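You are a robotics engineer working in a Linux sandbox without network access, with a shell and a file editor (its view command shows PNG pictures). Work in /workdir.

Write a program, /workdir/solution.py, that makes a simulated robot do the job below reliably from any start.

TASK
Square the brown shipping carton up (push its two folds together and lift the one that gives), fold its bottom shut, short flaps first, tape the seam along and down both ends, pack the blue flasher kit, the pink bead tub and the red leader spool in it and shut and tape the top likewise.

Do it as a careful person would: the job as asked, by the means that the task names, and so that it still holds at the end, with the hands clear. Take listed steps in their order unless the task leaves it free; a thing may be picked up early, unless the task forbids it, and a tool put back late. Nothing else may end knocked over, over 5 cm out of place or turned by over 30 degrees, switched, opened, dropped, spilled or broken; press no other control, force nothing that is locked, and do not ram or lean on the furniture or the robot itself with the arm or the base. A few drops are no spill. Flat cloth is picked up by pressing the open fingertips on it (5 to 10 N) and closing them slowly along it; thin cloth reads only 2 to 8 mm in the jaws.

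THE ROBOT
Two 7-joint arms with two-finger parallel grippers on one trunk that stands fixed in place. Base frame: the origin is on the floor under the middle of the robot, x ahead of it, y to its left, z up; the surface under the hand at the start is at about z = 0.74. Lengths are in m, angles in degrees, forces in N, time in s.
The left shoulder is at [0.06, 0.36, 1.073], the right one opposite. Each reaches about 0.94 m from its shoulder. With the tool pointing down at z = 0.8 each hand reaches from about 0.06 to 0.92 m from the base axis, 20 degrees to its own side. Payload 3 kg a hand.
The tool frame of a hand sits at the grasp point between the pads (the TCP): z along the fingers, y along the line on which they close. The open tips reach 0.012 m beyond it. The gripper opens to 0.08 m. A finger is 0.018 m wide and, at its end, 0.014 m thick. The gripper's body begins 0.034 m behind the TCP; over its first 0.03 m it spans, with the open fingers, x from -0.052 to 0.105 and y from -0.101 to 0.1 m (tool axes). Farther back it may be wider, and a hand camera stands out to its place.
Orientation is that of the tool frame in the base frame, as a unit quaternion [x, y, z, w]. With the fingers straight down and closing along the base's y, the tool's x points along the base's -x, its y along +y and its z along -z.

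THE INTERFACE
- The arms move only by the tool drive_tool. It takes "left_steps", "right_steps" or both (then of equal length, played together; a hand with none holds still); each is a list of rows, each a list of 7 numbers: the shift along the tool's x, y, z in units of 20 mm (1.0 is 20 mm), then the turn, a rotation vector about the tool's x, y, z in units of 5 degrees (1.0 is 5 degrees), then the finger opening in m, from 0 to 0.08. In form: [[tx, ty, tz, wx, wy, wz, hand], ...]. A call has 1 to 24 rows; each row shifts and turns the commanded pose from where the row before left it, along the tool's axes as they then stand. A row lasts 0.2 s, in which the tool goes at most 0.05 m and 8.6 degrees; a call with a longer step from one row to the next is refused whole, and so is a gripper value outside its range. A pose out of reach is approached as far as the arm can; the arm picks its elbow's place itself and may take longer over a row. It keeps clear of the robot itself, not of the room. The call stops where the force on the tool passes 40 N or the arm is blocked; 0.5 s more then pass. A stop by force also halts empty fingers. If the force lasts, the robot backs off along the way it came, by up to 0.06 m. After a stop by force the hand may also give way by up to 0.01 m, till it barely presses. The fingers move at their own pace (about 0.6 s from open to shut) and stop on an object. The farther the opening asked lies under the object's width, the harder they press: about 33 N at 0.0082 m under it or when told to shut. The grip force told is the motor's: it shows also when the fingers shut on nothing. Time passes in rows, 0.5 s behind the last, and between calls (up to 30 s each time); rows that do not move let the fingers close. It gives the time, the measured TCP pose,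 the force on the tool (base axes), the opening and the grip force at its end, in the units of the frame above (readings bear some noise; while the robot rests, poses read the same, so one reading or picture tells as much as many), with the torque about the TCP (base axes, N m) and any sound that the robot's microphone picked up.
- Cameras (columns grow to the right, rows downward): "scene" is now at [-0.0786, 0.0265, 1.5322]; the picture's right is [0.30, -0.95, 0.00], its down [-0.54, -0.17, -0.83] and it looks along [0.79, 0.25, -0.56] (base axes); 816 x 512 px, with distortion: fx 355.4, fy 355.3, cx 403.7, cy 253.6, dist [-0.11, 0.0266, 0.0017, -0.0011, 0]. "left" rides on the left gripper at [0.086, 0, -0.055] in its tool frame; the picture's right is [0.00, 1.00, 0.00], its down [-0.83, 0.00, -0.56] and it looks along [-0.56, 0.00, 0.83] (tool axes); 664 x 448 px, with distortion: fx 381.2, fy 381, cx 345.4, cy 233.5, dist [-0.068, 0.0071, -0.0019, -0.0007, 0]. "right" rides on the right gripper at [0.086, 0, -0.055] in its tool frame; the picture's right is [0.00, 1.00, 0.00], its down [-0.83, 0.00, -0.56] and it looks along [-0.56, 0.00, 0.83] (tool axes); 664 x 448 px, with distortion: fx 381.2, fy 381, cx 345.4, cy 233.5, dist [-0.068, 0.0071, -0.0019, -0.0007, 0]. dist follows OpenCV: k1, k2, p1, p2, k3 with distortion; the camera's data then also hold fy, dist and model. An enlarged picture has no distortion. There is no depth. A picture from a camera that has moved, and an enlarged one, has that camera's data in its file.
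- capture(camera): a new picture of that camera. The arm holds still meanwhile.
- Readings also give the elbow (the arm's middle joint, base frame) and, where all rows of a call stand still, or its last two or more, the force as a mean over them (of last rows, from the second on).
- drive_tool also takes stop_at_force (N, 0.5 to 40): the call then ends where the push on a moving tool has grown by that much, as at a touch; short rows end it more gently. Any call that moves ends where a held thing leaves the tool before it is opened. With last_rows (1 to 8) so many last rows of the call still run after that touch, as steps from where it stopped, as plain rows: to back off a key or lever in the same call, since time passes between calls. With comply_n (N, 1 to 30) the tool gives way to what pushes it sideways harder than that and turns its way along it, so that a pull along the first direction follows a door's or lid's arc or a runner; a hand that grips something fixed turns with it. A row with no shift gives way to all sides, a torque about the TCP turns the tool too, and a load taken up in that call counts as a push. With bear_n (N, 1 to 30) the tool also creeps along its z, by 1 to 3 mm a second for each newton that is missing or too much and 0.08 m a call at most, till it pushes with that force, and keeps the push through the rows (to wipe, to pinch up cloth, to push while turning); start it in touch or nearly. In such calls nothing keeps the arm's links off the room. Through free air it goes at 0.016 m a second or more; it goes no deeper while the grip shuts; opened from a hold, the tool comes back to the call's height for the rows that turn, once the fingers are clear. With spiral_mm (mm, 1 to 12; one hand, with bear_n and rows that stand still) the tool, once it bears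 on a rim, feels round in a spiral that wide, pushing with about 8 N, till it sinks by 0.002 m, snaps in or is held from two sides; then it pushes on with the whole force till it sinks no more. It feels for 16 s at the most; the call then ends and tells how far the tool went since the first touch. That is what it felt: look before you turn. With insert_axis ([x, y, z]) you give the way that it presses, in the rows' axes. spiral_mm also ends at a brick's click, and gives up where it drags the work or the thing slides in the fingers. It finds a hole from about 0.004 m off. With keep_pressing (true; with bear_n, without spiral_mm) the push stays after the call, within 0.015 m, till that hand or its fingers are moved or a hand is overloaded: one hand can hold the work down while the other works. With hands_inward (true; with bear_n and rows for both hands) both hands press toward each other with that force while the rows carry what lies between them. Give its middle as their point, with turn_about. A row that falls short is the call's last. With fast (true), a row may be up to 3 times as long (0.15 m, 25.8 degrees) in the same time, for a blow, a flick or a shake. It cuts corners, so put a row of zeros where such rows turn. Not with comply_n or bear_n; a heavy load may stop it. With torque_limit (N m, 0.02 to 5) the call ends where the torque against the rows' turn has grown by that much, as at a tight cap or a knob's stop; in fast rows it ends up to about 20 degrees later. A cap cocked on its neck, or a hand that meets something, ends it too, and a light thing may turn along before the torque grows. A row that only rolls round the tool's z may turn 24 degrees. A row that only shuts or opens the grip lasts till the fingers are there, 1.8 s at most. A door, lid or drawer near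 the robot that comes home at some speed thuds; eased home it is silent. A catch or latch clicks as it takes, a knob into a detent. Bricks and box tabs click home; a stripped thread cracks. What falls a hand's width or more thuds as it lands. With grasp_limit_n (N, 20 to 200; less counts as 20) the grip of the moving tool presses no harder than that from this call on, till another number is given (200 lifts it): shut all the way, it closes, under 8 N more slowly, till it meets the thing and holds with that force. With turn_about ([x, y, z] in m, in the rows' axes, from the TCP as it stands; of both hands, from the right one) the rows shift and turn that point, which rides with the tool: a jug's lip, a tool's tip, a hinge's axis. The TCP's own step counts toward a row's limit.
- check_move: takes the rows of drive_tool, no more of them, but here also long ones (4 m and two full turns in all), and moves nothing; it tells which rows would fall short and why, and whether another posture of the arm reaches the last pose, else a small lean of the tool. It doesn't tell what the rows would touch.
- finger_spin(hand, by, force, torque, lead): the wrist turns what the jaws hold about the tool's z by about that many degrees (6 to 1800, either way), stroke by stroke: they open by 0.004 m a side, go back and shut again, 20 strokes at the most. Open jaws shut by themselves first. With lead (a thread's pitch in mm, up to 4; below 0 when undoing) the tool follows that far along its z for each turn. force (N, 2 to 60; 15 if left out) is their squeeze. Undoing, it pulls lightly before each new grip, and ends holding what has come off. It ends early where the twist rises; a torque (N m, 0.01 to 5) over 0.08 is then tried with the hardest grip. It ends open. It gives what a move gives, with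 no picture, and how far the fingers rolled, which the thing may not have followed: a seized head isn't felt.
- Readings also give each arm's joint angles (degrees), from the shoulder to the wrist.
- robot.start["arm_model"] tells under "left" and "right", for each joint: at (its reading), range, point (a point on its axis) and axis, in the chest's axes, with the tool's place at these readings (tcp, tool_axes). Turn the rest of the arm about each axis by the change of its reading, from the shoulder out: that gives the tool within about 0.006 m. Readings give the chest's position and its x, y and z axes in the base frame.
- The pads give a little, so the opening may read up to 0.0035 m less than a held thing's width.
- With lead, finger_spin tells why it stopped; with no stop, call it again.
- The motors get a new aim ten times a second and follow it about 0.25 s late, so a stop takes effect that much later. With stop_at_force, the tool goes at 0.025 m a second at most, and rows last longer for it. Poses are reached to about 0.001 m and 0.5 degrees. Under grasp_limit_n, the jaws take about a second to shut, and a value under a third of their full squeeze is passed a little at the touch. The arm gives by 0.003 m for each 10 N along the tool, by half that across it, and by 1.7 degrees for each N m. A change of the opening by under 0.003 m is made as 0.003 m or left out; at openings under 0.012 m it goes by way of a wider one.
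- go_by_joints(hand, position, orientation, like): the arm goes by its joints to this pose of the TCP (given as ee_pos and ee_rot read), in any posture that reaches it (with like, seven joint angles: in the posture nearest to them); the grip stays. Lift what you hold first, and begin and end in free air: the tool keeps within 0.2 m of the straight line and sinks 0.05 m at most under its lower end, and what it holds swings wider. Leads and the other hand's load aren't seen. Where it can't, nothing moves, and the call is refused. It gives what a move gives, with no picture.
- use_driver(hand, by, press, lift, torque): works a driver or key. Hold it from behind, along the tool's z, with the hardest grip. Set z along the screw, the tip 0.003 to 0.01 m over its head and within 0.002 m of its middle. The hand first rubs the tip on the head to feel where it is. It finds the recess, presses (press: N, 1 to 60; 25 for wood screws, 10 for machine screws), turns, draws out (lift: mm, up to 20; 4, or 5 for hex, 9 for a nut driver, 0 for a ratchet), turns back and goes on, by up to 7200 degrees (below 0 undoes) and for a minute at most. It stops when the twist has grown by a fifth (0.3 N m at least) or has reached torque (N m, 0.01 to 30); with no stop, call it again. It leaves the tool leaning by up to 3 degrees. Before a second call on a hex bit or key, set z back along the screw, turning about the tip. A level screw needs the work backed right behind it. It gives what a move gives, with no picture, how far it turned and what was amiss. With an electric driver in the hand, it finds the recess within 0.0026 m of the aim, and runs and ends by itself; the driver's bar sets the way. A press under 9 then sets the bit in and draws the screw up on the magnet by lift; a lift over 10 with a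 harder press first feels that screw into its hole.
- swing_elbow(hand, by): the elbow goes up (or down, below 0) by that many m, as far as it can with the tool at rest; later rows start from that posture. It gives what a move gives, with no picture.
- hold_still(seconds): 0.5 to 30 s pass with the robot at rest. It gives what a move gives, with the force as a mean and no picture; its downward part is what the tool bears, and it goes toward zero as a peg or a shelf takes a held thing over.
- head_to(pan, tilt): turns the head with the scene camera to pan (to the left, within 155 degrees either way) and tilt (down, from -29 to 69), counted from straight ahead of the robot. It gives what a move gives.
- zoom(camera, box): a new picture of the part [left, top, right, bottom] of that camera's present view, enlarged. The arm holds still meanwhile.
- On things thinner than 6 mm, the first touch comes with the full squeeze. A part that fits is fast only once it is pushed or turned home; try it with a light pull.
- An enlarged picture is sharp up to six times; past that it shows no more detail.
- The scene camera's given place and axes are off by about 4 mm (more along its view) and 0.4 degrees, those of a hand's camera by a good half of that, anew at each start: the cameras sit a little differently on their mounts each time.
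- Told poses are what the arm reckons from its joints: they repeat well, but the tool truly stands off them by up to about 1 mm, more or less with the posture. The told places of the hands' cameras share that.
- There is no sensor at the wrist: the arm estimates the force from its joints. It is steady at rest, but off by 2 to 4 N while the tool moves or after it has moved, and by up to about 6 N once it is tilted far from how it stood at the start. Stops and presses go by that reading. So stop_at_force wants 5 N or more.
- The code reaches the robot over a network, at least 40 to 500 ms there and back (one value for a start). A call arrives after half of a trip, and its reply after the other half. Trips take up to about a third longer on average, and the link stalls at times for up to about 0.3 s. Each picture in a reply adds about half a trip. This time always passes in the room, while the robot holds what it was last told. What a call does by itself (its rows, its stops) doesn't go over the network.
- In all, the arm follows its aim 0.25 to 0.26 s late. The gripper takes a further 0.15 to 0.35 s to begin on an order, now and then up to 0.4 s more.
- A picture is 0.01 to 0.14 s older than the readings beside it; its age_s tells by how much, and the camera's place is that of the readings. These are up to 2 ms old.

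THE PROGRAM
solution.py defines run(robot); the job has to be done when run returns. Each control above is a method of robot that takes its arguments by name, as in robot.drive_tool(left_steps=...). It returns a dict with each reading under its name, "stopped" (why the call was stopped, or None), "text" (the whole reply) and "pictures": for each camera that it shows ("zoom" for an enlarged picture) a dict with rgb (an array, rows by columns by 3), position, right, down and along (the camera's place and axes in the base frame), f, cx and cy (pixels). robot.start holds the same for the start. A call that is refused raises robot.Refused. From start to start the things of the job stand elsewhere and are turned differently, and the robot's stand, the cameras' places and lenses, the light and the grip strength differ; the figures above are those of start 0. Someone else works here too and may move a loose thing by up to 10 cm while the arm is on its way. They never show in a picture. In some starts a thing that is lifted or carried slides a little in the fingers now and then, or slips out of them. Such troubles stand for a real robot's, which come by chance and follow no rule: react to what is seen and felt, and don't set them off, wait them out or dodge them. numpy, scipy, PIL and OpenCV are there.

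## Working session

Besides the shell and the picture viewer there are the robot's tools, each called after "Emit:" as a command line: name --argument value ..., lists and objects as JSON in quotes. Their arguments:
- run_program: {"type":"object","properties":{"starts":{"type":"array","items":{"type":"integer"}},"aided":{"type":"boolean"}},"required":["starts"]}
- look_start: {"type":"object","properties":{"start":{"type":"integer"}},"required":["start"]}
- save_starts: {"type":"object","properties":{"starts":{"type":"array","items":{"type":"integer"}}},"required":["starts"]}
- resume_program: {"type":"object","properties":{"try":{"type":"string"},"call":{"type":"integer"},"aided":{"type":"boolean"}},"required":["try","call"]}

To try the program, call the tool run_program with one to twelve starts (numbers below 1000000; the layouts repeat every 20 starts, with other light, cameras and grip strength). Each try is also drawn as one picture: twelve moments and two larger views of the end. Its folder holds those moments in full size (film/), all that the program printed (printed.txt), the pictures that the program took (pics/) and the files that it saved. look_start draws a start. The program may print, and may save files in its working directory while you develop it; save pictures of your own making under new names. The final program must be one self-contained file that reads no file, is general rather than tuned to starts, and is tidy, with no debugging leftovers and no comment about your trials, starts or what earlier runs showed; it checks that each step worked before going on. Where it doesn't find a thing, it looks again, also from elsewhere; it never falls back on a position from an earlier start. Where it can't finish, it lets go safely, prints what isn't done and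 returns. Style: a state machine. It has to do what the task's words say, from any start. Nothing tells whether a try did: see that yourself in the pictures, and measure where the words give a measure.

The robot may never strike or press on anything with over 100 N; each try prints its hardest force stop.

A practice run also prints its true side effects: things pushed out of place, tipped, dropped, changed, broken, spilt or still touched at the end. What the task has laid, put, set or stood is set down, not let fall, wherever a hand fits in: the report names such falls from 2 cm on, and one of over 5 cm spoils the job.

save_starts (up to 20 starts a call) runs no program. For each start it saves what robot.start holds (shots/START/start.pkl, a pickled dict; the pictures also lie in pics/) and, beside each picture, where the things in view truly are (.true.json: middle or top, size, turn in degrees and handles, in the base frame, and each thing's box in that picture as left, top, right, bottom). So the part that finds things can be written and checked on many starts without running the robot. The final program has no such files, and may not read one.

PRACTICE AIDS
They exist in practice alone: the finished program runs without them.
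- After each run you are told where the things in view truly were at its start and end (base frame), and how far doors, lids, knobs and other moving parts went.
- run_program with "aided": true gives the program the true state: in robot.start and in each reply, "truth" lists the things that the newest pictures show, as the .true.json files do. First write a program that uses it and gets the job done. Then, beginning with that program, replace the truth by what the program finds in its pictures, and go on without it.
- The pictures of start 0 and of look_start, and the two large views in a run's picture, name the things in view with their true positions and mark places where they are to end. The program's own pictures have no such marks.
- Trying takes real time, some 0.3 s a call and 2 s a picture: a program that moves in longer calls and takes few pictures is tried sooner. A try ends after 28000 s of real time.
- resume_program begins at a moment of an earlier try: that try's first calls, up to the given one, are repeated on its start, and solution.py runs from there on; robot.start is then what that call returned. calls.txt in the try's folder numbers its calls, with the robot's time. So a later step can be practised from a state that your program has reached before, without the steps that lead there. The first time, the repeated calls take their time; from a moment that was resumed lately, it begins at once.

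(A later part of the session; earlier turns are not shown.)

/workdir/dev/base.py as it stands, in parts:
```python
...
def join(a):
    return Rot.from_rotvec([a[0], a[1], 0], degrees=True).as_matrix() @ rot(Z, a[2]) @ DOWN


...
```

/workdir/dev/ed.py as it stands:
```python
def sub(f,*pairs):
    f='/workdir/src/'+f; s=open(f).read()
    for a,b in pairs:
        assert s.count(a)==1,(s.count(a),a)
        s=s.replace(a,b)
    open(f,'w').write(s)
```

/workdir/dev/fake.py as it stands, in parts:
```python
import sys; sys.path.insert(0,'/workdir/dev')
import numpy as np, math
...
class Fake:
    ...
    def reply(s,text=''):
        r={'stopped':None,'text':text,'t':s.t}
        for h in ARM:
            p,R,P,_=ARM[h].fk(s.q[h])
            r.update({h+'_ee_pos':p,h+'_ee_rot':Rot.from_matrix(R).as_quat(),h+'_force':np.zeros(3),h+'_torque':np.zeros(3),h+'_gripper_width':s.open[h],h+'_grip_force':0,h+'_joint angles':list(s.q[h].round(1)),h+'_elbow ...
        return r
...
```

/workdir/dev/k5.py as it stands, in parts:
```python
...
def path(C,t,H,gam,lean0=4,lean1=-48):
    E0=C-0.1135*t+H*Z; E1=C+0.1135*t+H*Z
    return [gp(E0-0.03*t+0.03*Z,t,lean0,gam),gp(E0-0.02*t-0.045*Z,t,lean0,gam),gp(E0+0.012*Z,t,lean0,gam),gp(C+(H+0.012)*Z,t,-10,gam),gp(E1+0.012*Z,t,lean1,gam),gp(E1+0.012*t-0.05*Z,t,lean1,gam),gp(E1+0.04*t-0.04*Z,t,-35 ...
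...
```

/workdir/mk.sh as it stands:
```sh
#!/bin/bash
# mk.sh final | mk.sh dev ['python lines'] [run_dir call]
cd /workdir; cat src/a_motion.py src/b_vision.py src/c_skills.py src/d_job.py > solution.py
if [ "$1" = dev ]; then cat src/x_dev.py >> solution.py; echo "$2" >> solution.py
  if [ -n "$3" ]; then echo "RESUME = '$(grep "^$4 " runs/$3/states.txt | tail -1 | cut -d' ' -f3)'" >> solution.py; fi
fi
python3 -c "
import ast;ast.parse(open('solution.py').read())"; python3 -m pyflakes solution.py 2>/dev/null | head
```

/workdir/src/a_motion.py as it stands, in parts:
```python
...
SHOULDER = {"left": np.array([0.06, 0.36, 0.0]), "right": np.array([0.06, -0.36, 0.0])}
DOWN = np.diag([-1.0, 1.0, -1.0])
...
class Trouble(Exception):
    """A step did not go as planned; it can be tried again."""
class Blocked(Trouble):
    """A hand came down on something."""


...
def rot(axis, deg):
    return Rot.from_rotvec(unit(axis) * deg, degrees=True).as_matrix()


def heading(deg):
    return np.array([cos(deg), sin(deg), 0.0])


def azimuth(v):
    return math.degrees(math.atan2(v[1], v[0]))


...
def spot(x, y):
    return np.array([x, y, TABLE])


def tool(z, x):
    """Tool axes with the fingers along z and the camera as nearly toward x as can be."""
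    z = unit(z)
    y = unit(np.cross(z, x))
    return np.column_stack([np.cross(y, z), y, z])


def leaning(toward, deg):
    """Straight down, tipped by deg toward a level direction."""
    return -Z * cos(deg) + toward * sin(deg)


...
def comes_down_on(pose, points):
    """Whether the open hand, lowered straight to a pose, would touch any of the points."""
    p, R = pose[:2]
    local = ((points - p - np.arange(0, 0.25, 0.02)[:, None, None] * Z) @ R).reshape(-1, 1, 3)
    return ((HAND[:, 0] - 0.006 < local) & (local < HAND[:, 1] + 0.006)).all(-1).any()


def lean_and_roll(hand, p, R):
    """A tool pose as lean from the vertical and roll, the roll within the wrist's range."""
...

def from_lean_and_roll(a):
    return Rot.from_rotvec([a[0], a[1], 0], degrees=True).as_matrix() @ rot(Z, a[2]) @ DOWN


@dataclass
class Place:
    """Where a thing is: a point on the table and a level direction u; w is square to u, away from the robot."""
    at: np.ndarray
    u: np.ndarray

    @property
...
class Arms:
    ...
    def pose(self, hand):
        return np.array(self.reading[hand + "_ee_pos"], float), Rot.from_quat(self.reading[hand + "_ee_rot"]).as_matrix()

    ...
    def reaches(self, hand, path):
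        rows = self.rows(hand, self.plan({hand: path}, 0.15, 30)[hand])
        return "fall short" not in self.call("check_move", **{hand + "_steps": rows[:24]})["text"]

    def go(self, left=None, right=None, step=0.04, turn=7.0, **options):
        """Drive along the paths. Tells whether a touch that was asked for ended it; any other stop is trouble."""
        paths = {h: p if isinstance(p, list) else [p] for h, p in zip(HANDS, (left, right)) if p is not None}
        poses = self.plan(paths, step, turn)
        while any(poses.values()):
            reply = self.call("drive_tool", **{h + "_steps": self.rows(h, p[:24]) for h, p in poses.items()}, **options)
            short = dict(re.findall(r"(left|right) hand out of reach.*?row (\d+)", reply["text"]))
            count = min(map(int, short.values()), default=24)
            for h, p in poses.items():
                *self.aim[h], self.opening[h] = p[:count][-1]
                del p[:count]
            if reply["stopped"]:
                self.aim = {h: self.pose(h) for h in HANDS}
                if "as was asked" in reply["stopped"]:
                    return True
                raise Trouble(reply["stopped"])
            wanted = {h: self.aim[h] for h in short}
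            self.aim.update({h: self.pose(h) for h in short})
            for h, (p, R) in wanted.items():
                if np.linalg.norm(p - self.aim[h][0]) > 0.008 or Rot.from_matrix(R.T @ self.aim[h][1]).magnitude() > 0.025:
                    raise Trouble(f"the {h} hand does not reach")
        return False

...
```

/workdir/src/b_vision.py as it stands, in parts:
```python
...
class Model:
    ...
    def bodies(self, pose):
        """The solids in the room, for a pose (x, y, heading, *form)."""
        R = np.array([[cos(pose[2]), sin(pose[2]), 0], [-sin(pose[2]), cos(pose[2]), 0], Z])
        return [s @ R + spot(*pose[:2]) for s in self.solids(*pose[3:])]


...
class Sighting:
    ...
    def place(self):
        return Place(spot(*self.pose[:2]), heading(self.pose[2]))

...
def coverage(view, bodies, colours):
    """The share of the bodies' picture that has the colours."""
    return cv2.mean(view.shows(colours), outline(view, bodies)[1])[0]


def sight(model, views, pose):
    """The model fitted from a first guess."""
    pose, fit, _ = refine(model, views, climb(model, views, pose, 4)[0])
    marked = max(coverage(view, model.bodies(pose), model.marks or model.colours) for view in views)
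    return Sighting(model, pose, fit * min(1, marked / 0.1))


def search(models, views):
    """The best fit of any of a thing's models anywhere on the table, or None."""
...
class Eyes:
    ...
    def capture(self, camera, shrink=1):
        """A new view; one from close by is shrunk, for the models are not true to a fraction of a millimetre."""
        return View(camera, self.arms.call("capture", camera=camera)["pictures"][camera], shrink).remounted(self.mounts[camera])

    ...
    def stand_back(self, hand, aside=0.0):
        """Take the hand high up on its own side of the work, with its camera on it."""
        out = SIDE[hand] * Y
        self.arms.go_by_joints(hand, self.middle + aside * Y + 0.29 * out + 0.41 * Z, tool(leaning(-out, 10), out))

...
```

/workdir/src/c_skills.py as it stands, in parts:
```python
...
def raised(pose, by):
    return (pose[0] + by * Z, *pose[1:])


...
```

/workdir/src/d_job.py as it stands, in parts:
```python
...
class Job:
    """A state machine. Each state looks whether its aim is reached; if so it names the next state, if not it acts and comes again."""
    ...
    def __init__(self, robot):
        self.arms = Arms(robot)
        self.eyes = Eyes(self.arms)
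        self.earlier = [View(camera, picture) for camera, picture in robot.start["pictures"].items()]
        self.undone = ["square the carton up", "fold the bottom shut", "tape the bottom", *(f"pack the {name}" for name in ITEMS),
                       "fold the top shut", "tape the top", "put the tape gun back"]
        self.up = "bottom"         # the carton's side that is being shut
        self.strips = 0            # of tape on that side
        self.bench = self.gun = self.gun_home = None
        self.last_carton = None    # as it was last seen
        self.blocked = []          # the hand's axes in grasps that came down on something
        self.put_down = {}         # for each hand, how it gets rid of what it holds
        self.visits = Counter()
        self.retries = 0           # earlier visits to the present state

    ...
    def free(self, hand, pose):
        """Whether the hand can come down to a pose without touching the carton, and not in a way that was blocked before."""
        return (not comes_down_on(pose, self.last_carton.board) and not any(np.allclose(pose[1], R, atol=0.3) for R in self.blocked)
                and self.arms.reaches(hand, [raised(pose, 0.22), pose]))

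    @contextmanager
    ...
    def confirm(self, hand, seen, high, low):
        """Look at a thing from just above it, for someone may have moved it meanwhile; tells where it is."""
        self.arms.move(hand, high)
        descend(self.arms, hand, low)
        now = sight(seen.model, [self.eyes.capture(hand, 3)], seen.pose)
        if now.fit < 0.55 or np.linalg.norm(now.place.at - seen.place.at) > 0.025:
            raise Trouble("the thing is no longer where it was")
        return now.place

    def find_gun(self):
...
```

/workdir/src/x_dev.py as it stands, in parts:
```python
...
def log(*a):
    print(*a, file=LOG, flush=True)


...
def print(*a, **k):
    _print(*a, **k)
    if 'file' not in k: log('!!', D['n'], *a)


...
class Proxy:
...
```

Emit:
resume_program --try "097_start41" --call 323 --aided true

```text
start 41: the program ran to its end; ended at 989 s after 175 calls; force stops 0; side effects: none; picture: runs/099_start41/film.png
truly, at the start (base frame, m): brown shipping carton middle [0.445, -0.05, 0.742], turned -98.0 degrees; blue flasher kit middle [0.637, 0.155, 0.755], turned -96.0 degrees; brown shipping carton inside top [0.401, -0.044, 0.818], turned -98.0 degrees; pink bead tub middle [0.511, 0.186, 0.757], turned -106.0 degrees; red leader spool middle [0.403, 0.175, 0.756], turned -90.0 degrees; brown shipping carton back top flap middle [0.512, -0.211, 0.751], turned to 0.0 degrees (shut 90.0, open 0.0); red tape gun middle [0.54, -0.391, 0.769], turned 10.0 degrees; brown shipping carton front top flap middle [0.533, -0.063, 0.742], turned to 0.0 degrees (shut 90.0, open 0.0); carton leaflet middle [0.861, -0.102, 0.873], turned -100.0 degrees; brown shipping carton back wall middle [0.424, -0.199, 0.751], turned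 to 178.0 degrees (shut 90.0, open 0.0); brown shipping carton left top flap middle [0.534, -0.028, 0.748], turned to 0.0 degrees (shut 90.0, open 0.0); brown shipping carton left wall middle [0.45, -0.016, 0.748], turned to 2.0 degrees (shut 90.0, open 0.0); brown shipping carton back bottom flap middle [0.336, -0.186, 0.751], turned to 0.0 degrees (shut 90.0, open 0.0); brown shipping carton left bottom flap middle [0.366, -0.004, 0.748], turned to 0.0 degrees (shut 90.0, open 0.0); brown shipping carton front bottom flap middle [0.357, -0.038, 0.742], turned to 0.0 degrees (shut 90.0, open 0.0)
truly, at the end (base frame, m): brown shipping carton middle [0.511, -0.18, 0.792], turned -88.0 degrees; blue flasher kit middle [0.437, -0.179, 0.759], turned 2.0 degrees; brown shipping carton inside top [0.435, -0.182, 0.748], turned -88.0 degrees; pink bead tub middle [0.405, -0.184, 0.791], turned -101.0 degrees; red leader spool middle [0.366, 0.029, 0.768], turned 113.0 degrees; brown shipping carton left top flap middle [0.431, -0.07, 0.877], turned to -0.0 degrees (shut 90.0, open 0.0); brown shipping carton left wall middle [0.431, -0.07, 0.792], turned to 90.0 degrees (shut 90.0, open 0.0); brown shipping carton back top flap middle [0.329, -0.186, 0.868], turned to -49.9 degrees (shut 90.0, open 0.0); brown shipping carton left bottom flap middle [0.432, -0.109, 0.746], turned to 89.9 degrees (shut 90.0, open 0.0); brown shipping carton back wall middle [0.358, -0.185, 0.792], turned to 90.0 degrees (shut 90.0, open 0.0); brown shipping carton front top flap middle [0.541, -0.179, 0.868], turned to -49.9 degrees (shut 90.0, open 0.0); brown shipping carton back bottom flap middle [0.396, -0.183, 0.742], turned to 90.2 degrees (shut 90.0, open 0.0); brown shipping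 carton front bottom flap middle [0.473, -0.181, 0.742], turned to 90.2 degrees (shut 90.0, open 0.0); brown shipping carton right top flap middle [0.438, -0.294, 0.877], turned to 0.0 degrees (shut 90.0, open 0.0); brown shipping carton right bottom flap middle [0.437, -0.256, 0.746], turned to 89.9 degrees (shut 90.0, open 0.0); brown shipping carton right wall middle [0.438, -0.294, 0.792], turned to 90.0 degrees (shut 90.0, open 0.0)
truly, parts that move: brown shipping carton back top flap turns from 90 (shut) to 0 (open) degrees: 0 at the start, -49.9 to 0 on the way, -49.9 at the end; brown shipping carton front top flap turns from 90 (shut) to 0 (open) degrees: 0 at the start, -49.9 to 0 on the way, -49.9 at the end; brown shipping carton back wall turns from 90 (shut) to 0 (open) degrees: 178 at the start, 90 to 178 on the way, 90 at the end; brown shipping carton left top flap turns from 90 (shut) to 0 (open) degrees: 0 at the start, 0 to 0 on the way, -0 at the end; brown shipping carton left wall turns from 90 (shut) to 0 (open) degrees: 2 at the start, 2 to 90 on the way, 90 at the end; brown shipping carton back bottom flap turns from 90 (shut) to 0 (open) degrees: 0 at the start, 0 to 90.2 on the way, 90.2 at the end; brown shipping carton left bottom flap turns from 90 (shut) to 0 (open) degrees: 0 at the start, 0 to 89.9 on the way, 89.9 at the end; brown shipping carton front bottom flap turns from 90 (shut) to 0 (open) degrees: 0 at the start, 0 to 90.2 on the way, 90.2 at the end
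pack: case set
pack: case set
pack: stopped in row 1 (left hand): the arm was blocked (forearm on something outside); the commanded pose is now the measured one
pack: stopped in row 1 (left hand): the arm was blocked (forearm on something outside); the commanded pose is now the measured one
pack: stopped in row 1 (left hand): the arm was blocked (forearm on something outside); the commanded pose is now the measured one
pack: stopped (left hand): the arm was blocked (forearm on something outside); the commanded pose is now the measured one
pack: stopped in row 1 (left hand): the arm was blocked (forearm on something outside); the commanded pose is now the measured one
pack: stopped in row 1 (left hand): the arm was blocked; the commanded pose is now the measured one
pack: stopped (left hand): the arm was blocked (forearm on something outside); the commanded pose is now the measured one
pack: stopped in row 1 (left hand): the arm was blocked; the commanded pose is now the measured one
pack: stopped in row 1 (left hand): the arm was blocked; the commanded pose is now the measured one
Giving up: pack keeps failing
Giving up: the carton stands too near the tape gun's place
Not done: pack the red leader spool; fold the top shut; tape the top; put the tape gun back
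```

```bash
cd /workdir; cut -c1-260 runs/099_start41/log.txt | head -70
```

```text
  bench [ 0.295 -0.81   0.095]
  true kit[0.437, -0.179, 0.759] y2 t0 C[0.511, -0.18, 0.792] y-88 t90 btf=-50 ftf=-50 lw=90 tub[0.405, -0.184, 0.791] y-101 t0 spool[0.415, 0.004, 0.768] y-85 t90 gun[0.445, -0.64, 0.769] y-20 t0
-- pack top call 3 t 666
  seen 6 top [ 438 -182   92   90  -51  -50    1    1] 0.97 2s
  seen 6 rolling [417   4  96] 0.89 1s
  close 12 rolling [418   2  95] 0.81 kit[0.437, -0.179, 0.759] y2 t0 C[0.511, -0.18, 0.792] y-88 t90 bbf=90 btf=-50 fbf=90 ftf=-50 lbf=90 lw=90 rbf=90 tub[0.405, -0.184, 0.791] y-101 t0 spool[0.415, 0.004, 0.768] y-85 t90 gun[0.445, -0.64, 0.769] y-20 t0
CASE (0.44, 0.036, 0, 0)
!! 23 pack: case set
  true kit[0.437, -0.179, 0.759] y2 t0 C[0.511, -0.18, 0.792] y-88 t90 bbf=90 btf=-50 fbf=90 ftf=-50 lbf=90 lw=90 rbf=90 tub[0.405, -0.184, 0.791] y-101 t0 spool[0.436, -0.026, 0.768] y92 t90 gun[0.445, -0.64, 0.769] y-20 t0
-- pack top call 26 t 707
  seen 31 top [ 437 -181   92   90  -50  -50    1    1] 0.96 2s
  seen 31 rolling [438 -28  96] 0.85 1s
  close 37 rolling [436 -36  78] 0.64 kit[0.437, -0.179, 0.759] y2 t0 C[0.511, -0.18, 0.792] y-88 t90 bbf=90 btf=-50 fbf=90 ftf=-50 lbf=90 lw=90 rbf=90 tub[0.405, -0.184, 0.791] y-101 t0 spool[0.436, -0.026, 0.768] y92 t90 gun[0.445, -0.64, 0.769] y-20 t0
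CASE (0.42, 0.125, 90, 0.08)
!! 52 pack: case set
  true kit[0.437, -0.179, 0.759] y2 t0 C[0.511, -0.18, 0.792] y-88 t90 bbf=90 btf=-50 fbf=90 ftf=-50 lbf=90 lw=90 rbf=90 tub[0.405, -0.184, 0.791] y-101 t0 spool[0.366, 0.029, 0.768] y113 t90 gun[0.445, -0.64, 0.769] y-20 t0
-- pack top call 55 t 767
  seen 60 top [ 437 -182   92   90  -50  -50    1    1] 0.97 2s
  seen 60 rolling [368  29 113] 0.88 1s
!! 66 pack:1516/confirm:1288/descend:744 SAID the left forearm leant on something, up to 22 N
  stop 66 pack:1516/confirm:1288/descend:744 stopped in row 1 (left hand): the arm was blocked (forearm on something outside); the commanded pose is now th [] [-1. -0.  2.] [-2. -0. -2.] [0.367 0.031 0.97 ] [ 0.45  -0.475  1.15 ]
!! 66 pack: stopped in row 1 (left hand): the arm was blocked (forearm on something outside); the commanded pose is now the measured one
!! 67 let_go:1234/withdraw:1251 SAID the left forearm leant on something, up to 22 N
  stop 67 let_go:1234/withdraw:1251 stopped in row 2 (left hand): the arm was blocked (forearm on something outside); the commanded pose is now th [] [-1. -1.  0.] [-2. -1. -1.] [0.366 0.031 0.971] [ 0.45  -0.476  1.15 ]
!! 68 let_go:1234/withdraw:1251 SAID the left forearm leant on something, up to 5 N
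!! 69 let_go:1234/withdraw:1252/rise:267 SAID the left forearm leant on something, up to 46 N
!! 69 let_go:1234/withdraw:1252/rise:267 SAID hardest press of base, trunk or arm so far: 44 N
  stop 69 let_go:1234/withdraw:1252/rise:267 stopped in row 2 (left hand): the arm was blocked (forearm on something outside); the commanded pose is now th [] [-1.  1. -0.] [-2. -0. -2.] [0.364 0.029 0.975] [ 0.45  -0.481  1.18 ]
  true kit[0.437, -0.179, 0.759] y2 t0 C[0.511, -0.18, 0.792] y-88 t90 bbf=90 btf=-50 fbf=90 ftf=-50 lbf=90 lw=90 rbf=90 tub[0.405, -0.184, 0.791] y-101 t0 spool[0.366, 0.029, 0.768] y113 t90 gun[0.445, -0.64, 0.769] y-20 t0
-- pack top call 69 t 791
!! 70 pack:1501/carton:1255/find:707/look:696/rise:267 SAID the left forearm leant on something, up to 38 N
!! 70 pack:1501/carton:1255/find:707/look:696/rise:267 SAID hardest press of base, trunk or arm so far: 44 N
  stop 70 pack:1501/carton:1255/find:707/look:696/rise:267 stopped in row 2 (left hand): the arm was blocked (forearm on something outside); the commanded pose is now th [] [-1.  0.  0.] [-2. -1. -1.] [0.363 0.029 0.985] [ 0.45 -0.48  1.18]
!! 71 pack:1501/carton:1255/find:707/look:698/stand_back:691/go_by_joints:285 SAID hardest press of base, trunk or arm so far: 44 N
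!! 72 pack:1501/carton:1255/find:707/look:698/stand_back:691/go_by_joints:285 SAID hardest press of base, trunk or arm so far: 44 N
  seen 75 top [ 438 -182   92   90  -50  -50    1    0] 0.97 2s
  seen 75 rolling [368  30 113] 0.89 1s
!! 76 pack:1507 SAID hardest press of base, trunk or arm so far: 44 N
!! 79 pack:1516/confirm:1287 SAID hardest press of base, trunk or arm so far: 44 N
!! 80 pack:1516/confirm:1287 SAID hardest press of base, trunk or arm so far: 44 N
!! 81 pack:1516/confirm:1288/descend:744 SAID the left forearm leant on something, up to 28 N
!! 81 pack:1516/confirm:1288/descend:744 SAID hardest press of base, trunk or arm so far: 44 N
  stop 81 pack:1516/confirm:1288/descend:744 stopped in row 1 (left hand): the arm was blocked (forearm on something outside); the commanded pose is now th [] [-2.  0.  1.] [-2. -2. -1.] [0.369 0.031 0.97 ] [ 0.45  -0.475  1.15 ]
!! 81 pack: stopped in row 1 (left hand): the arm was blocked (forearm on something outside); the commanded pose is now the measured one
!! 82 let_go:1234/withdraw:1251 SAID the left forearm leant on something, up to 17 N
!! 82 let_go:1234/withdraw:1251 SAID hardest press of base, trunk or arm so far: 44 N
  stop 82 let_go:1234/withdraw:1251 stopped in row 2 (left hand): the arm was blocked (forearm on something outside); the commanded pose is now th [] [-1. -0.  0.] [-2. -2. -1.] [0.368 0.03  0.971] [ 0.45  -0.476  1.15 ]
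!! 83 let_go:1234/withdraw:1251 SAID hardest press of base, trunk or arm so far: 44 N
!! 84 let_go:1234/withdraw:1252/rise:267 SAID the left forearm leant on something, up to 56 N
!! 84 let_go:1234/withdraw:1252/rise:267 SAID hardest press of base, trunk or arm so far: 56 N
  stop 84 let_go:1234/withdraw:1252/rise:267 stopped in row 2 (left hand): the arm was blocked (forearm on something outside); the commanded pose is now th [] [-2.  0.  1.] [-2. -1.  0.] [0.366 0.029 0.974] [ 0.45  -0.481  1.179]
  true kit[0.437, -0.179, 0.759] y2 t0 C[0.511, -0.18, 0.792] y-88 t90 bbf=90 btf=-50 fbf=90 ftf=-50 lbf=90 lw=90 rbf=90 tub[0.405, -0.184, 0.791] y-101 t0 spool[0.366, 0.029, 0.768] y113 t90 gun[0.445, -0.64, 0.769] y-20 t0
-- pack top call 84 t 820
!! 85 pack:1501/carton:1255/find:707/look:696/rise:267 SAID the left forearm leant on something, up to 46 N
!! 85 pack:1501/carton:1255/find:707/look:696/rise:267 SAID hardest press of base, trunk or arm so far: 56 N
  stop 85 pack:1501/carton:1255/find:707/look:696/rise:267 stopped in row 2 (left hand): the arm was blocked (forearm on something outside); the commanded pose is now th [] [-1. -0.  1.] [-1. -1.  0.] [0.365 0.029 0.984] [ 0.45  -0.481  1.18 ]
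!! 86 pack:1501/carton:1255/find:707/look:698/stand_back:691/go_by_joints:285 SAID hardest press of base, trunk or arm so far: 56 N
!! 87 pack:1501/carton:1255/find:707/look:698/stand_back:691/go_by_joints:285 SAID hardest press of base, trunk or arm so far: 56 N
  seen 90 top [ 437 -182   92   90  -50  -50    1    1] 0.97 2s
  seen 90 rolling [368  30 114] 0.89 1s
!! 91 pack:1507 SAID hardest press of base, trunk or arm so far: 56 N
!! 94 pack:1516/confirm:1287 SAID hardest press of base, trunk or arm so far: 56 N
!! 95 pack:1516/confirm:1287 SAID hardest press of base, trunk or arm so far: 56 N
!! 96 pack:1516/confirm:1288/descend:744 SAID the left forearm leant on something, up to 20 N
!! 96 pack:1516/confirm:1288/descend:744 SAID hardest press of base, trunk or arm so far: 56 N
  stop 96 pack:1516/confirm:1288/descend:744 stopped in row 1 (left hand): the arm was blocked (forearm on something outside); the commanded pose is now th [] [ 0. -0.  1.] [-2. -2. -2.] [0.368 0.032 0.97 ] [ 0.45  -0.476  1.15 ]
!! 96 pack: stopped in row 1 (left hand): the arm was blocked (forearm on something outside); the commanded pose is now the measured one
!! 97 let_go:1234/withdraw:1251 SAID the left forearm leant on something, up to 26 N
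!! 97 let_go:1234/withdraw:1251 SAID hardest press of base, trunk or arm so far: 56 N
  stop 97 let_go:1234/withdraw:1251 stopped in row 3 (left hand): the arm was blocked (forearm on something outside); the commanded pose is now th [] [-1.  1.  0.] [-2. -1. -2.] [0.367 0.033 0.976] [ 0.45  -0.476  1.15 ]
```

View /workdir/runs/099_start41/film.png

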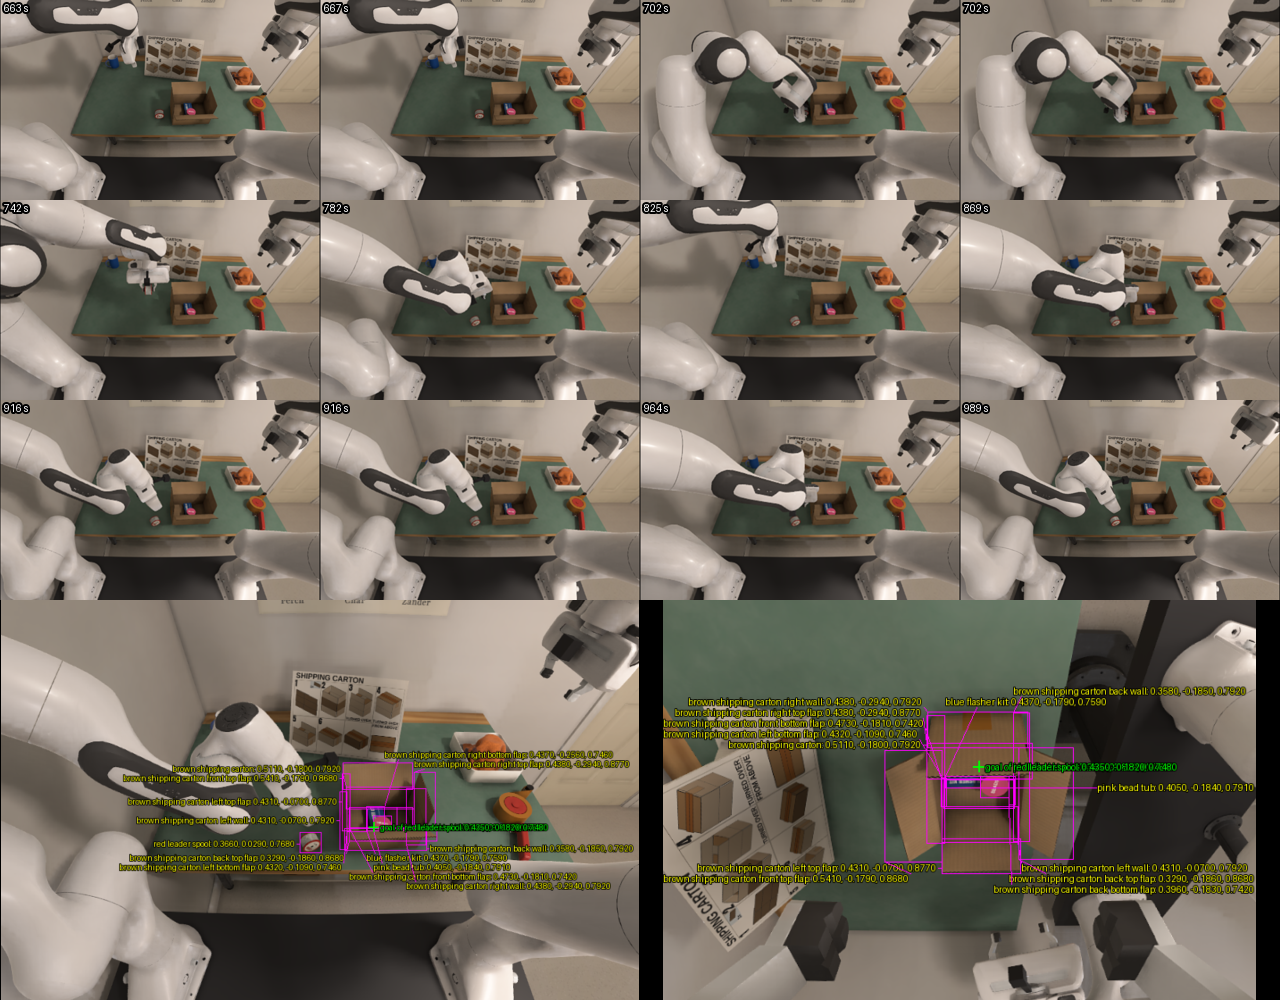

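```bash
cd /workdir; cat > /tmp/h2.py <<'E'
def run(robot):
    job = Job(Proxy(robot)); arms = job.arms; job.eyes.middle = spot(0.45, -0.18)
    for at in (spot(0.37, 0.03), spot(0.4, 0.2), spot(0.6, 0.15), spot(0.3, 0.12)):
      for tilt in (25, -30):
        for way in (1, -1):
            job.eyes.stand_back('left'); arms.go(left=(at - 0.05 * X + 0.25 * Z, DOWN))
            mid = azimuth(at - SHOULDER['left']) - 45; out = []
            for off in (60, 90, 105, 120, 135, 150):
                tw = heading(mid + way * off + 180); R = tool(leaning(tw, tilt), tw); p = at + 0.25 * Z
                try: arms.go(left=(p, R))
                except Trouble as t: out.append('TROUBLE'); break
                e = arms.reading['left_elbow']; r = lean_and_roll('left', p, R)[2] - (azimuth(p - 0.2 * R[:, 2] - SHOULDER['left']) - 45)
                out.append('%d(%d): y%.2f z%.2f j7 %d' % (way * off, r, e[1], e[2], arms.reading['left_joint angles'][6]))
                if e[1] > 0.6: break
            log(at[:2], tilt, ' | '.join(out))
E
./mk.sh dev "$(cat /tmp/h2.py)" 097_start41 323; grep -h "  close" runs/0[6-9]*/log.txt | awk '{print $3, $(NF>0?7:7)}' | head -0; grep -h "  close" runs/0[7-9]*/log.txt | python3 -c "
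import sys,re,collections
d=collections.defaultdict(list)
for l in sys.stdin:
    m=re.search(r'close \d+ (\w+) \[.*?\] ([\d.]+)',l)
    if m: d[m[1]].append(float(m[2]))
for k,v in d.items(): print(k,len(v),sorted(v)[:14])"
```

```text
flat 165 [0.0, 0.0, 0.0, 0.0, 0.0, 0.0, 0.0, 0.0, 0.33, 0.36, 0.41, 0.42, 0.45, 0.46]
upright 29 [0.0, 0.74, 0.76, 0.79, 0.79, 0.79, 0.82, 0.82, 0.85, 0.85, 0.86, 0.89, 0.89, 0.89]
flipped 3 [0.65, 0.76, 0.77]
rolling 3 [0.64, 0.76, 0.81]
```

Emit:
resume_program --try "097_start41" --call 323

```text
start 41: the program ran to its end; ended at 933 s after 124 calls; force stops 0; side effects: none; picture: runs/100_start41/film.png
truly, at the start (base frame, m): brown shipping carton middle [0.445, -0.05, 0.742], turned -98.0 degrees; blue flasher kit middle [0.637, 0.155, 0.755], turned -96.0 degrees; brown shipping carton inside top [0.401, -0.044, 0.818], turned -98.0 degrees; pink bead tub middle [0.511, 0.186, 0.757], turned -106.0 degrees; red leader spool middle [0.403, 0.175, 0.756], turned -90.0 degrees; brown shipping carton back top flap middle [0.512, -0.211, 0.751], turned to 0.0 degrees (shut 90.0, open 0.0); red tape gun middle [0.54, -0.391, 0.769], turned 10.0 degrees; brown shipping carton front top flap middle [0.533, -0.063, 0.742], turned to 0.0 degrees (shut 90.0, open 0.0); carton leaflet middle [0.861, -0.102, 0.873], turned -100.0 degrees; brown shipping carton back wall middle [0.424, -0.199, 0.751], turned to 178.0 degrees (shut 90.0, open 0.0); brown shipping carton left top flap middle [0.534, -0.028, 0.748], turned to 0.0 degrees (shut 90.0, open 0.0); brown shipping carton left wall middle [0.45, -0.016, 0.748], turned to 2.0 degrees (shut 90.0, open 0.0); brown shipping carton back bottom flap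 middle [0.336, -0.186, 0.751], turned to 0.0 degrees (shut 90.0, open 0.0); brown shipping carton left bottom flap middle [0.366, -0.004, 0.748], turned to 0.0 degrees (shut 90.0, open 0.0); brown shipping carton front bottom flap middle [0.357, -0.038, 0.742], turned to 0.0 degrees (shut 90.0, open 0.0)
truly, at the end (base frame, m): brown shipping carton middle [0.511, -0.18, 0.792], turned -88.0 degrees; blue flasher kit middle [0.437, -0.179, 0.759], turned 2.0 degrees; pink bead tub middle [0.405, -0.184, 0.791], turned -101.0 degrees; red leader spool middle [0.415, 0.004, 0.768], turned -85.0 degrees; brown shipping carton left top flap middle [0.431, -0.07, 0.877], turned to -0.0 degrees (shut 90.0, open 0.0); brown shipping carton left wall middle [0.431, -0.07, 0.792], turned to 90.0 degrees (shut 90.0, open 0.0); brown shipping carton right top flap middle [0.438, -0.294, 0.877], turned to 0.0 degrees (shut 90.0, open 0.0); brown shipping carton back top flap middle [0.329, -0.186, 0.868], turned to -49.9 degrees (shut 90.0, open 0.0); brown shipping carton left bottom flap middle [0.432, -0.109, 0.746], turned to 89.9 degrees (shut 90.0, open 0.0); brown shipping carton back wall middle [0.358, -0.185, 0.792], turned to 90.0 degrees (shut 90.0, open 0.0); brown shipping carton right wall middle [0.438, -0.294, 0.792], turned to 90.0 degrees (shut 90.0, open 0.0); brown shipping carton front top flap middle [0.541, -0.179, 0.868], turned to -49.9 degrees (shut 90.0, open 0.0); brown shipping carton back bottom flap middle [0.396, -0.183, 0.742], turned to 90.2 degrees (shut 90.0, open 0.0); red tape gun middle [0.445, -0.64, 0.769], turned -20.0 degrees; brown shipping carton front bottom flap middle [0.473, -0.181, 0.742], turned to 90.2 degrees (shut 90.0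, open 0.0)
truly, parts that move: brown shipping carton back top flap turns from 90 (shut) to 0 (open) degrees: 0 at the start, -49.9 to 0 on the way, -49.9 at the end; brown shipping carton front top flap turns from 90 (shut) to 0 (open) degrees: 0 at the start, -49.9 to 0 on the way, -49.9 at the end; brown shipping carton back wall turns from 90 (shut) to 0 (open) degrees: 178 at the start, 90 to 178 on the way, 90 at the end; brown shipping carton left top flap turns from 90 (shut) to 0 (open) degrees: 0 at the start, 0 to 0 on the way, -0 at the end; brown shipping carton left wall turns from 90 (shut) to 0 (open) degrees: 2 at the start, 2 to 90 on the way, 90 at the end; brown shipping carton back bottom flap turns from 90 (shut) to 0 (open) degrees: 0 at the start, 0 to 90.2 on the way, 90.2 at the end; brown shipping carton left bottom flap turns from 90 (shut) to 0 (open) degrees: 0 at the start, 0 to 89.9 on the way, 89.9 at the end; brown shipping carton front bottom flap turns from 90 (shut) to 0 (open) degrees: 0 at the start, 0 to 90.2 on the way, 90.2 at the end
```

```bash
cd /workdir; cut -c1-260 runs/100_start41/log.txt | head -50
```

```text
[0.37 0.03] 25 60(57): y0.29 z1.38 j7 11 | 90(83): y0.30 z1.39 j7 31 | 105(96): y0.31 z1.39 j7 41 | 120(110): y0.32 z1.39 j7 51 | 135(124): y0.33 z1.40 j7 61 | 150(139): y0.33 z1.40 j7 71
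[0.37 0.03] 25 -60(-49): y0.33 z1.40 j7 -75 | -90(-81): y0.35 z1.40 j7 -103 | -105(-98): y0.36 z1.40 j7 -121 | -120(-116): y0.37 z1.40 j7 -143 | -135(-135): y0.38 z1.40 j7 -168 | -150(-153): y0.40 z1.40 j7 -193
[0.37 0.03] -30 60(64): y0.34 z1.40 j7 26 | 90(100): y0.30 z1.38 j7 63 | 105(117): y0.28 z1.37 j7 76 | 120(132): y0.26 z1.37 j7 88 | 135(147): y0.24 z1.37 j7 100 | 150(161): y0.21 z1.34 j7 105
[0.37 0.03] -30 -60(-71): y0.32 z1.39 j7 -132 | -90(-97): y0.30 z1.38 j7 -150 | -105(-110): y0.29 z1.38 j7 -160 | -120(-122): y0.28 z1.38 j7 -169 | -135(-135): y0.27 z1.38 j7 -179 | -150(-147): y0.27 z1.38 j7 -189
[0.4 0.2] 25 60(57): y0.34 z1.40 j7 8 | 90(82): y0.35 z1.40 j7 29 | 105(95): y0.35 z1.40 j7 38 | 120(108): y0.35 z1.40 j7 48 | 135(122): y0.36 z1.40 j7 59 | 150(137): y0.36 z1.40 j7 70
!! 48  SAID the left forearm leant on something, up to 20 N
  stop 48  stopped in row 3 (left hand): the arm was blocked (forearm on something outside); the commanded pose is now th [] [-1. -1.  0.] [-2. -0. -2.] [0.4  0.2  0.99] [ 0.45  -0.476  1.15 ]
[0.4 0.2] 25 -60(-47): y0.38 z1.39 j7 -74 | -90(-79): y0.41 z1.39 j7 -100 | -105(-97): y0.43 z1.39 j7 -116 | TROUBLE
!! 49 stand_back:691/go_by_joints:285 SAID the left forearm leant on something, up to 10 N
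[0.4 0.2] -30 60(65): y0.32 z1.37 j7 -4 | 90(103): y0.24 z1.32 j7 33 | 105(119): y0.21 z1.30 j7 48 | 120(135): y0.18 z1.28 j7 61 | 135(149): y0.15 z1.26 j7 73 | 150(163): y0.13 z1.25 j7 85
[0.4 0.2] -30 -60(-73): y0.41 z1.40 j7 -126 | -90(-98): y0.38 z1.40 j7 -148 | -105(-111): y0.37 z1.40 j7 -158 | -120(-123): y0.36 z1.40 j7 -168 | -135(-135): y0.35 z1.39 j7 -178 | -150(-146): y0.35 z1.40 j7 -187
[0.6  0.15] 25 60(58): y0.29 z1.32 j7 10 | 90(84): y0.30 z1.34 j7 32 | 105(98): y0.30 z1.35 j7 43 | 120(112): y0.31 z1.35 j7 54 | 135(126): y0.31 z1.36 j7 65 | 150(141): y0.32 z1.37 j7 77
[0.6  0.15] 25 -60(-51): y0.30 z1.37 j7 -78 | -90(-83): y0.32 z1.38 j7 -105 | -105(-100): y0.32 z1.38 j7 -123 | -120(-117): y0.33 z1.38 j7 -147 | -135(-135): y0.33 z1.38 j7 -178 | -150(-152): y0.33 z1.38 j7 -208
[0.6  0.15] -30 60(63): y0.32 z1.38 j7 43 | 90(97): y0.31 z1.38 j7 83 | 105(114): y0.30 z1.38 j7 96 | 120(129): y0.29 z1.37 j7 106 | 135(144): y0.28 z1.36 j7 116 | 150(159): y0.23 z1.34 j7 118
[0.6  0.15] -30 -60(-69): y0.33 z1.35 j7 -125 | -90(-96): y0.32 z1.33 j7 -145 | -105(-109): y0.31 z1.32 j7 -155 | -120(-122): y0.30 z1.31 j7 -166 | -135(-135): y0.29 z1.31 j7 -177 | -150(-147): y0.29 z1.31 j7 -187
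[0.3  0.12] 25 60(57): y0.34 z1.40 j7 5 | 90(81): y0.35 z1.40 j7 25 | 105(94): y0.36 z1.40 j7 34 | 120(107): y0.36 z1.39 j7 44 | 135(121): y0.36 z1.39 j7 55 | 150(135): y0.37 z1.38 j7 66
!! 108  SAID the left forearm leant on something, up to 18 N
  stop 108  stopped in row 5 (left hand): the arm was blocked (forearm on something outside); the commanded pose is now th [] [-1.  1.  0.] [-3. -0. -1.] [0.3   0.12  0.991] [ 0.45  -0.476  1.15 ]
[0.3  0.12] 25 -60(-45): y0.42 z1.38 j7 -78 | TROUBLE
!! 109 stand_back:691/go_by_joints:285 SAID the left forearm leant on something, up to 9 N
[0.3  0.12] -30 60(66): y0.29 z1.19 j7 -29 | 90(104): y0.27 z1.14 j7 10 | 105(121): y0.25 z1.13 j7 28 | 120(137): y0.23 z1.13 j7 44 | 135(151): y0.21 z1.14 j7 59 | 150(164): y0.18 z1.14 j7 71
[0.3  0.12] -30 -60(-74): y0.43 z1.39 j7 -126 | -90(-99): y0.39 z1.40 j7 -147 | -105(-111): y0.38 z1.40 j7 -157 | -120(-123): y0.37 z1.40 j7 -166 | -135(-135): y0.36 z1.40 j7 -176 | -150(-146): y0.36 z1.40 j7 -185
```

```bash
cd /workdir/dev; cat > /tmp/e.py <<'E'
import sys; sys.path.insert(0,'/workdir/dev')
from ed import sub
sub('a_motion.py',('''def from_lean_and_roll(a):
    return Rot.from_rotvec([a[0], a[1], 0], degrees=True).as_matrix() @ rot(Z, a[2]) @ DOWN
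''','''def from_lean_and_roll(a):
    return Rot.from_rotvec([a[0], a[1], 0], degrees=True).as_matrix() @ rot(Z, a[2]) @ DOWN


def swings_to_wall(hand, pose):
    """Whether a pose makes the left elbow swing outward, as it does with the arm folded and the wrist rolled far clockwise."""
    wrist = pose[0] - 0.2 * pose[1][:, 2] - SHOULDER[hand]
    roll = lean_and_roll(hand, *pose)[2] - azimuth(wrist)
    return hand == "left" and roll < np.interp(np.linalg.norm(wrist[:2]), [0.33, 0.5], [-75, -210])
'''),('''    """A hand came down on something."""''','''    """Something is in the way of a hand or an arm."""'''),
('''                raise Trouble(reply["stopped"])
            wanted''','''                raise (Trouble if "left the tool" in reply["stopped"] else Blocked)(reply["stopped"])
            wanted'''))
sub('d_job.py',('''        """Whether the hand can come down to a pose without touching the carton, and not in a way that was blocked before."""
        return (not comes_down_on(pose, self.last_carton.board) and not any(np.allclose(pose[1], R, atol=0.3) for R in self.blocked)
                and self.arms.reaches(hand, [raised(pose, 0.22), pose]))
''','''        """Whether the hand can come down to a pose without touching anything known, and not in a way that was blocked before."""
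        if comes_down_on(pose, self.last_carton.board) or swings_to_wall(hand, pose):
            return False
        return not any(np.allclose(pose[1], R, atol=0.3) for R in self.blocked) and self.arms.reaches(hand, [raised(pose, 0.22), pose])
'''),('''        now = sight(seen.model, [self.eyes.capture(hand, 3)], seen.pose)
        if now.fit < 0.55 or np.linalg.norm(now.place.at - seen.place.at) > 0.025:
            raise Trouble("the thing is no longer where it was")
        return now.place
''','''        view = self.eyes.capture(hand, 3)
        now = sight(seen.model, [view], seen.pose)
        if now.fit > 0.55 and np.linalg.norm(now.place.at - seen.place.at) < 0.025:
            return now.place
        if self.retries > 1 and coverage(view, seen.model.bodies(seen.pose), seen.model.colours) > 0.7:
            return seen.place  # its outline does not stand out from what lies behind it
        raise Trouble("the thing is no longer where it was")
'''),("# the hand's axes in grasps that came down on something","# the hand's axes in grasps that were blocked"))
E
python3 /tmp/e.py; cd ..; ./mk.sh dev "$(cat /tmp/h.py)" 097_start41 323
```

```text
(no output)
```

Emit:
resume_program --try "097_start41" --call 323 --aided true

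```text
start 41: the program ran to its end; ended at 824 s after 88 calls; force stops 0; side effects: none; picture: runs/101_start41/film.png
truly, at the start (base frame, m): brown shipping carton middle [0.445, -0.05, 0.742], turned -98.0 degrees; blue flasher kit middle [0.637, 0.155, 0.755], turned -96.0 degrees; brown shipping carton inside top [0.401, -0.044, 0.818], turned -98.0 degrees; pink bead tub middle [0.511, 0.186, 0.757], turned -106.0 degrees; red leader spool middle [0.403, 0.175, 0.756], turned -90.0 degrees; brown shipping carton back top flap middle [0.512, -0.211, 0.751], turned to 0.0 degrees (shut 90.0, open 0.0); red tape gun middle [0.54, -0.391, 0.769], turned 10.0 degrees; brown shipping carton front top flap middle [0.533, -0.063, 0.742], turned to 0.0 degrees (shut 90.0, open 0.0); carton leaflet middle [0.861, -0.102, 0.873], turned -100.0 degrees; brown shipping carton back wall middle [0.424, -0.199, 0.751], turned to 178.0 degrees (shut 90.0, open 0.0); brown shipping carton left top flap middle [0.534, -0.028, 0.748], turned to 0.0 degrees (shut 90.0, open 0.0); brown shipping carton left wall middle [0.45, -0.016, 0.748], turned to 2.0 degrees (shut 90.0, open 0.0); brown shipping carton back bottom flap middle [0.336, -0.186, 0.751], turned to 0.0 degrees (shut 90.0, open 0.0); brown shipping carton left bottom flap middle [0.366, -0.004, 0.748], turned to 0.0 degrees (shut 90.0, open 0.0); brown shipping carton front bottom flap middle [0.357, -0.038, 0.742], turned to 0.0 degrees (shut 90.0, open 0.0)
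truly, at the end (base frame, m): brown shipping carton middle [0.512, -0.182, 0.792], turned -88.0 degrees; blue flasher kit middle [0.437, -0.181, 0.759], turned 2.0 degrees; pink bead tub middle [0.405, -0.186, 0.791], turned -101.0 degrees; red leader spool middle [0.465, -0.183, 0.79], turned -29.0 degrees; brown shipping carton front top flap middle [0.541, -0.181, 0.868], turned to -49.9 degrees (shut 90.0, open 0.0); brown shipping carton left top flap middle [0.43, -0.073, 0.877], turned to -0.0 degrees (shut 90.0, open 0.0); brown shipping carton right top flap middle [0.44, -0.297, 0.877], turned to 0.0 degrees (shut 90.0, open 0.0); brown shipping carton back top flap middle [0.329, -0.189, 0.868], turned to -49.8 degrees (shut 90.0, open 0.0); brown shipping carton back wall middle [0.358, -0.188, 0.792], turned to 90.0 degrees (shut 90.0, open 0.0); brown shipping carton left wall middle [0.43, -0.073, 0.792], turned to 90.0 degrees (shut 90.0, open 0.0); brown shipping carton right wall middle [0.439, -0.297, 0.792], turned to 90.0 degrees (shut 90.0, open 0.0); brown shipping carton front bottom flap middle [0.474, -0.184, 0.742], turned to 90.2 degrees (shut 90.0, open 0.0); brown shipping carton left bottom flap middle [0.432, -0.111, 0.746], turned to 89.8 degrees (shut 90.0, open 0.0); brown shipping carton back bottom flap middle [0.396, -0.187, 0.742], turned to 90.2 degrees (shut 90.0, open 0.0); brown shipping carton right bottom flap middle [0.438, -0.259, 0.746], turned to 89.8 degrees (shut 90.0, open 0.0); red tape gun middle [0.445, -0.64, 0.769], turned -20.0 degrees
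truly, parts that move: brown shipping carton back top flap turns from 90 (shut) to 0 (open) degrees: 0 at the start, -49.9 to 0 on the way, -49.8 at the end; brown shipping carton front top flap turns from 90 (shut) to 0 (open) degrees: 0 at the start, -49.9 to 0 on the way, -49.9 at the end; brown shipping carton back wall turns from 90 (shut) to 0 (open) degrees: 178 at the start, 90 to 178 on the way, 90 at the end; brown shipping carton left top flap turns from 90 (shut) to 0 (open) degrees: 0 at the start, 0 to 0 on the way, -0 at the end; brown shipping carton left wall turns from 90 (shut) to 0 (open) degrees: 2 at the start, 2 to 90 on the way, 90 at the end; brown shipping carton back bottom flap turns from 90 (shut) to 0 (open) degrees: 0 at the start, 0 to 90.2 on the way, 90.2 at the end; brown shipping carton left bottom flap turns from 90 (shut) to 0 (open) degrees: 0 at the start, 0 to 89.9 on the way, 89.8 at the end; brown shipping carton front bottom flap turns from 90 (shut) to 0 (open) degrees: 0 at the start, 0 to 90.2 on the way, 90.2 at the end
pack: stopped in row 5 (left hand): the held thing left the tool; the commanded pose is now the measured one
pack: stopped in row 17 (left hand): the held thing left the tool; the commanded pose is now the measured one
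Not done: fold the top shut; tape the top; put the tape gun back
```

```bash
cd /workdir; sed -E 's/(kit|C|tub|gun)\[[^]]*\] y-?[0-9]+ t[0-9]+ ?//g; s/ [a-z]{2,3}=-?[0-9]+//g' runs/101_start41/log.txt | grep -v 'seen.* top' | cut -c1-220 | head -90
```

```text
  bench [ 0.295 -0.81   0.095]
  true spool[0.415, 0.004, 0.768] y-85 t90 
-- pack top call 3 t 666
  seen 6 rolling [417   4  96] 0.89 1s
  close 12 rolling [418   2  95] 0.76 spool[0.415, 0.004, 0.768] y-85 t90 
CASE (0.44, 0.036, 0, 0)
     19 pack:1532/lower_item:1710  thud  [-1.  0. -0.] g0 [ -19  -25   -1  132    9   77 -113]
  stop 19 pack:1532/lower_item:1710 stopped in row 5 (left hand): the held thing left the tool; the commanded pose is now the measured one [] [0. 1. 1.] [-1.  0. -0.] [ 0.432 -0.023  0.987] [ 0.45  -0.475  1.15 ]
!! 19 pack: stopped in row 5 (left hand): the held thing left the tool; the commanded pose is now the measured one
  true spool[0.426, -0.021, 0.768] y-87 t90 
-- pack top call 24 t 700
  seen 29 rolling [427 -23  96] 0.89 1s
  close 35 rolling [426 -28  79] 0.64 spool[0.426, -0.021, 0.768] y-87 t90 
CASE (0.42, 0.125, 90, 0.08)
     42 pack:1532/lower_item:1710  thud  [-2. -0.  0.] g0 [ -19  -25   -2  132    9   77 -113]
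  stop 42 pack:1532/lower_item:1710 stopped in row 17 (left hand): the held thing left the tool; the commanded pose is now the measured one [] [ 1. -1.  0.] [-2. -0.  0.] [0.414 0.055 0.992] [ 0.45  -0.476  1.15 ]
!! 42 pack: stopped in row 17 (left hand): the held thing left the tool; the commanded pose is now the measured one
  true spool[0.368, -0.023, 0.756] y143 t180 
-- pack top call 47 t 743
  seen 52 upright [370 -22 -13] 0.85 1s
  true spool[0.368, 0.057, 0.756] y143 t180 
-- pack top call 64 t 777
  seen 69 upright [369  57  10] 0.91 1s
  close 75 upright [370  59   8] 0.90 spool[0.368, 0.057, 0.756] y143 t180 
  stop 84 pack:1532/lower_item:1702/lower_item:1164 stopped in row 9 (left hand): the force on the tool changed by as much as was asked; the commanded pose now li [] [-2.  0.  2.] [-2. -1. -2.] [ 0.46  -0.184  0.799] [ 0
  inside 88 ('upright', array([ 0.465, -0.183,  0.777]), 'u 0.001 w 0.027') spool[0.465, -0.183, 0.79] y-29 t180 
  true spool[0.465, -0.183, 0.79] y-29 t180 
-- pack top call 88 t 824
-- fold_short top call 88 t 824
!! 88 Not done: fold the top shut; tape the top; put the tape gun back
  true 
```

```bash
cd /workdir; head -3 runs/096_start21/calls.txt; head -5 runs/096_start21/log.txt | cut -c1-250; sed -n '/^Job.__init__ = job_init/,$p' runs/096_start21/solution.py | cut -c1-200; ls -d runs/*_start21; cat runs/*_start21/states.txt | awk '{print $1,$2}' | tr '\n' ';' | cut -c1-1500; grep -n "zoom" runs/097_start42/calls.txt | awk '{print $1}' | tr '\n' ' '
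```

```text
1 1.1 s head_to
2 1.1 s capture
3 2.2 s drive_tool
  bench [ 0.29  -0.795  0.093]
  true kit[0.423, -0.187, 0.759] y3 t0 C[0.502, -0.185, 0.792] y-87 t90 bbf=90 btf=-51 fbf=90 ftf=-50 lbf=90 lw=90 tub[0.411, -0.041, 0.757] y-24 t0 spool[0.405, 0.175, 0.756] y-90 t0 gun[0.432, -0.634, 0.769] y-20 t0
-- pack top call 3 t 612
  seen 8 top [ 429 -188   92   90  -51  -50    2    1] 0.95 2s
  seen 8 upright [414 -45  17] 0.87 0s
Job.__init__ = job_init
STOP_AT=("fold_short","top")
RESUME = 'gASVUQIAAAAAAAB9lCiMBXN0YXRllIwEcGFja5SMBm1vdW50c5R9lCiMBGxlZnSUXZQoR79Tg6htCAFLR79TsEkkncYmR796KXRseS7WRz9W3bP13iDJR79tK907vnRzR78/U7+7Q2cKZYwFcmlnaHSUXZQoRz9GrUrZEYjVR79OSWKwX0ffR79uL1808I
runs/080_start21
runs/090_start21
runs/092_start21
runs/093_start21
runs/095_start21
runs/096_start21
233 pack;3 pack;22 pack;29 pack_again;50 pack;71 pack;78 pack_again;99 pack;121 pack;128 pack_again;149 pack;149 fold_short;3 pack;26 pack;49 pack;75 pack;85 return_gun;94 return_gun;110 return_gun;3 pack;29 pack;55 pack;79 pack;105 pack;131 pack;157 pack;183 pack;209 pack;240 return_gun;3 pack;20 pack;43 pack;67 pack;67 fold_short;
8:8 30:30 46:46 67:67 81:81 94:94 122:122 135:135 187:187 200:200 214:214 228:228 241:241 264:264 287:287 311:311 324:324 335:335 363:363 376:376 429:429 442:442 
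```

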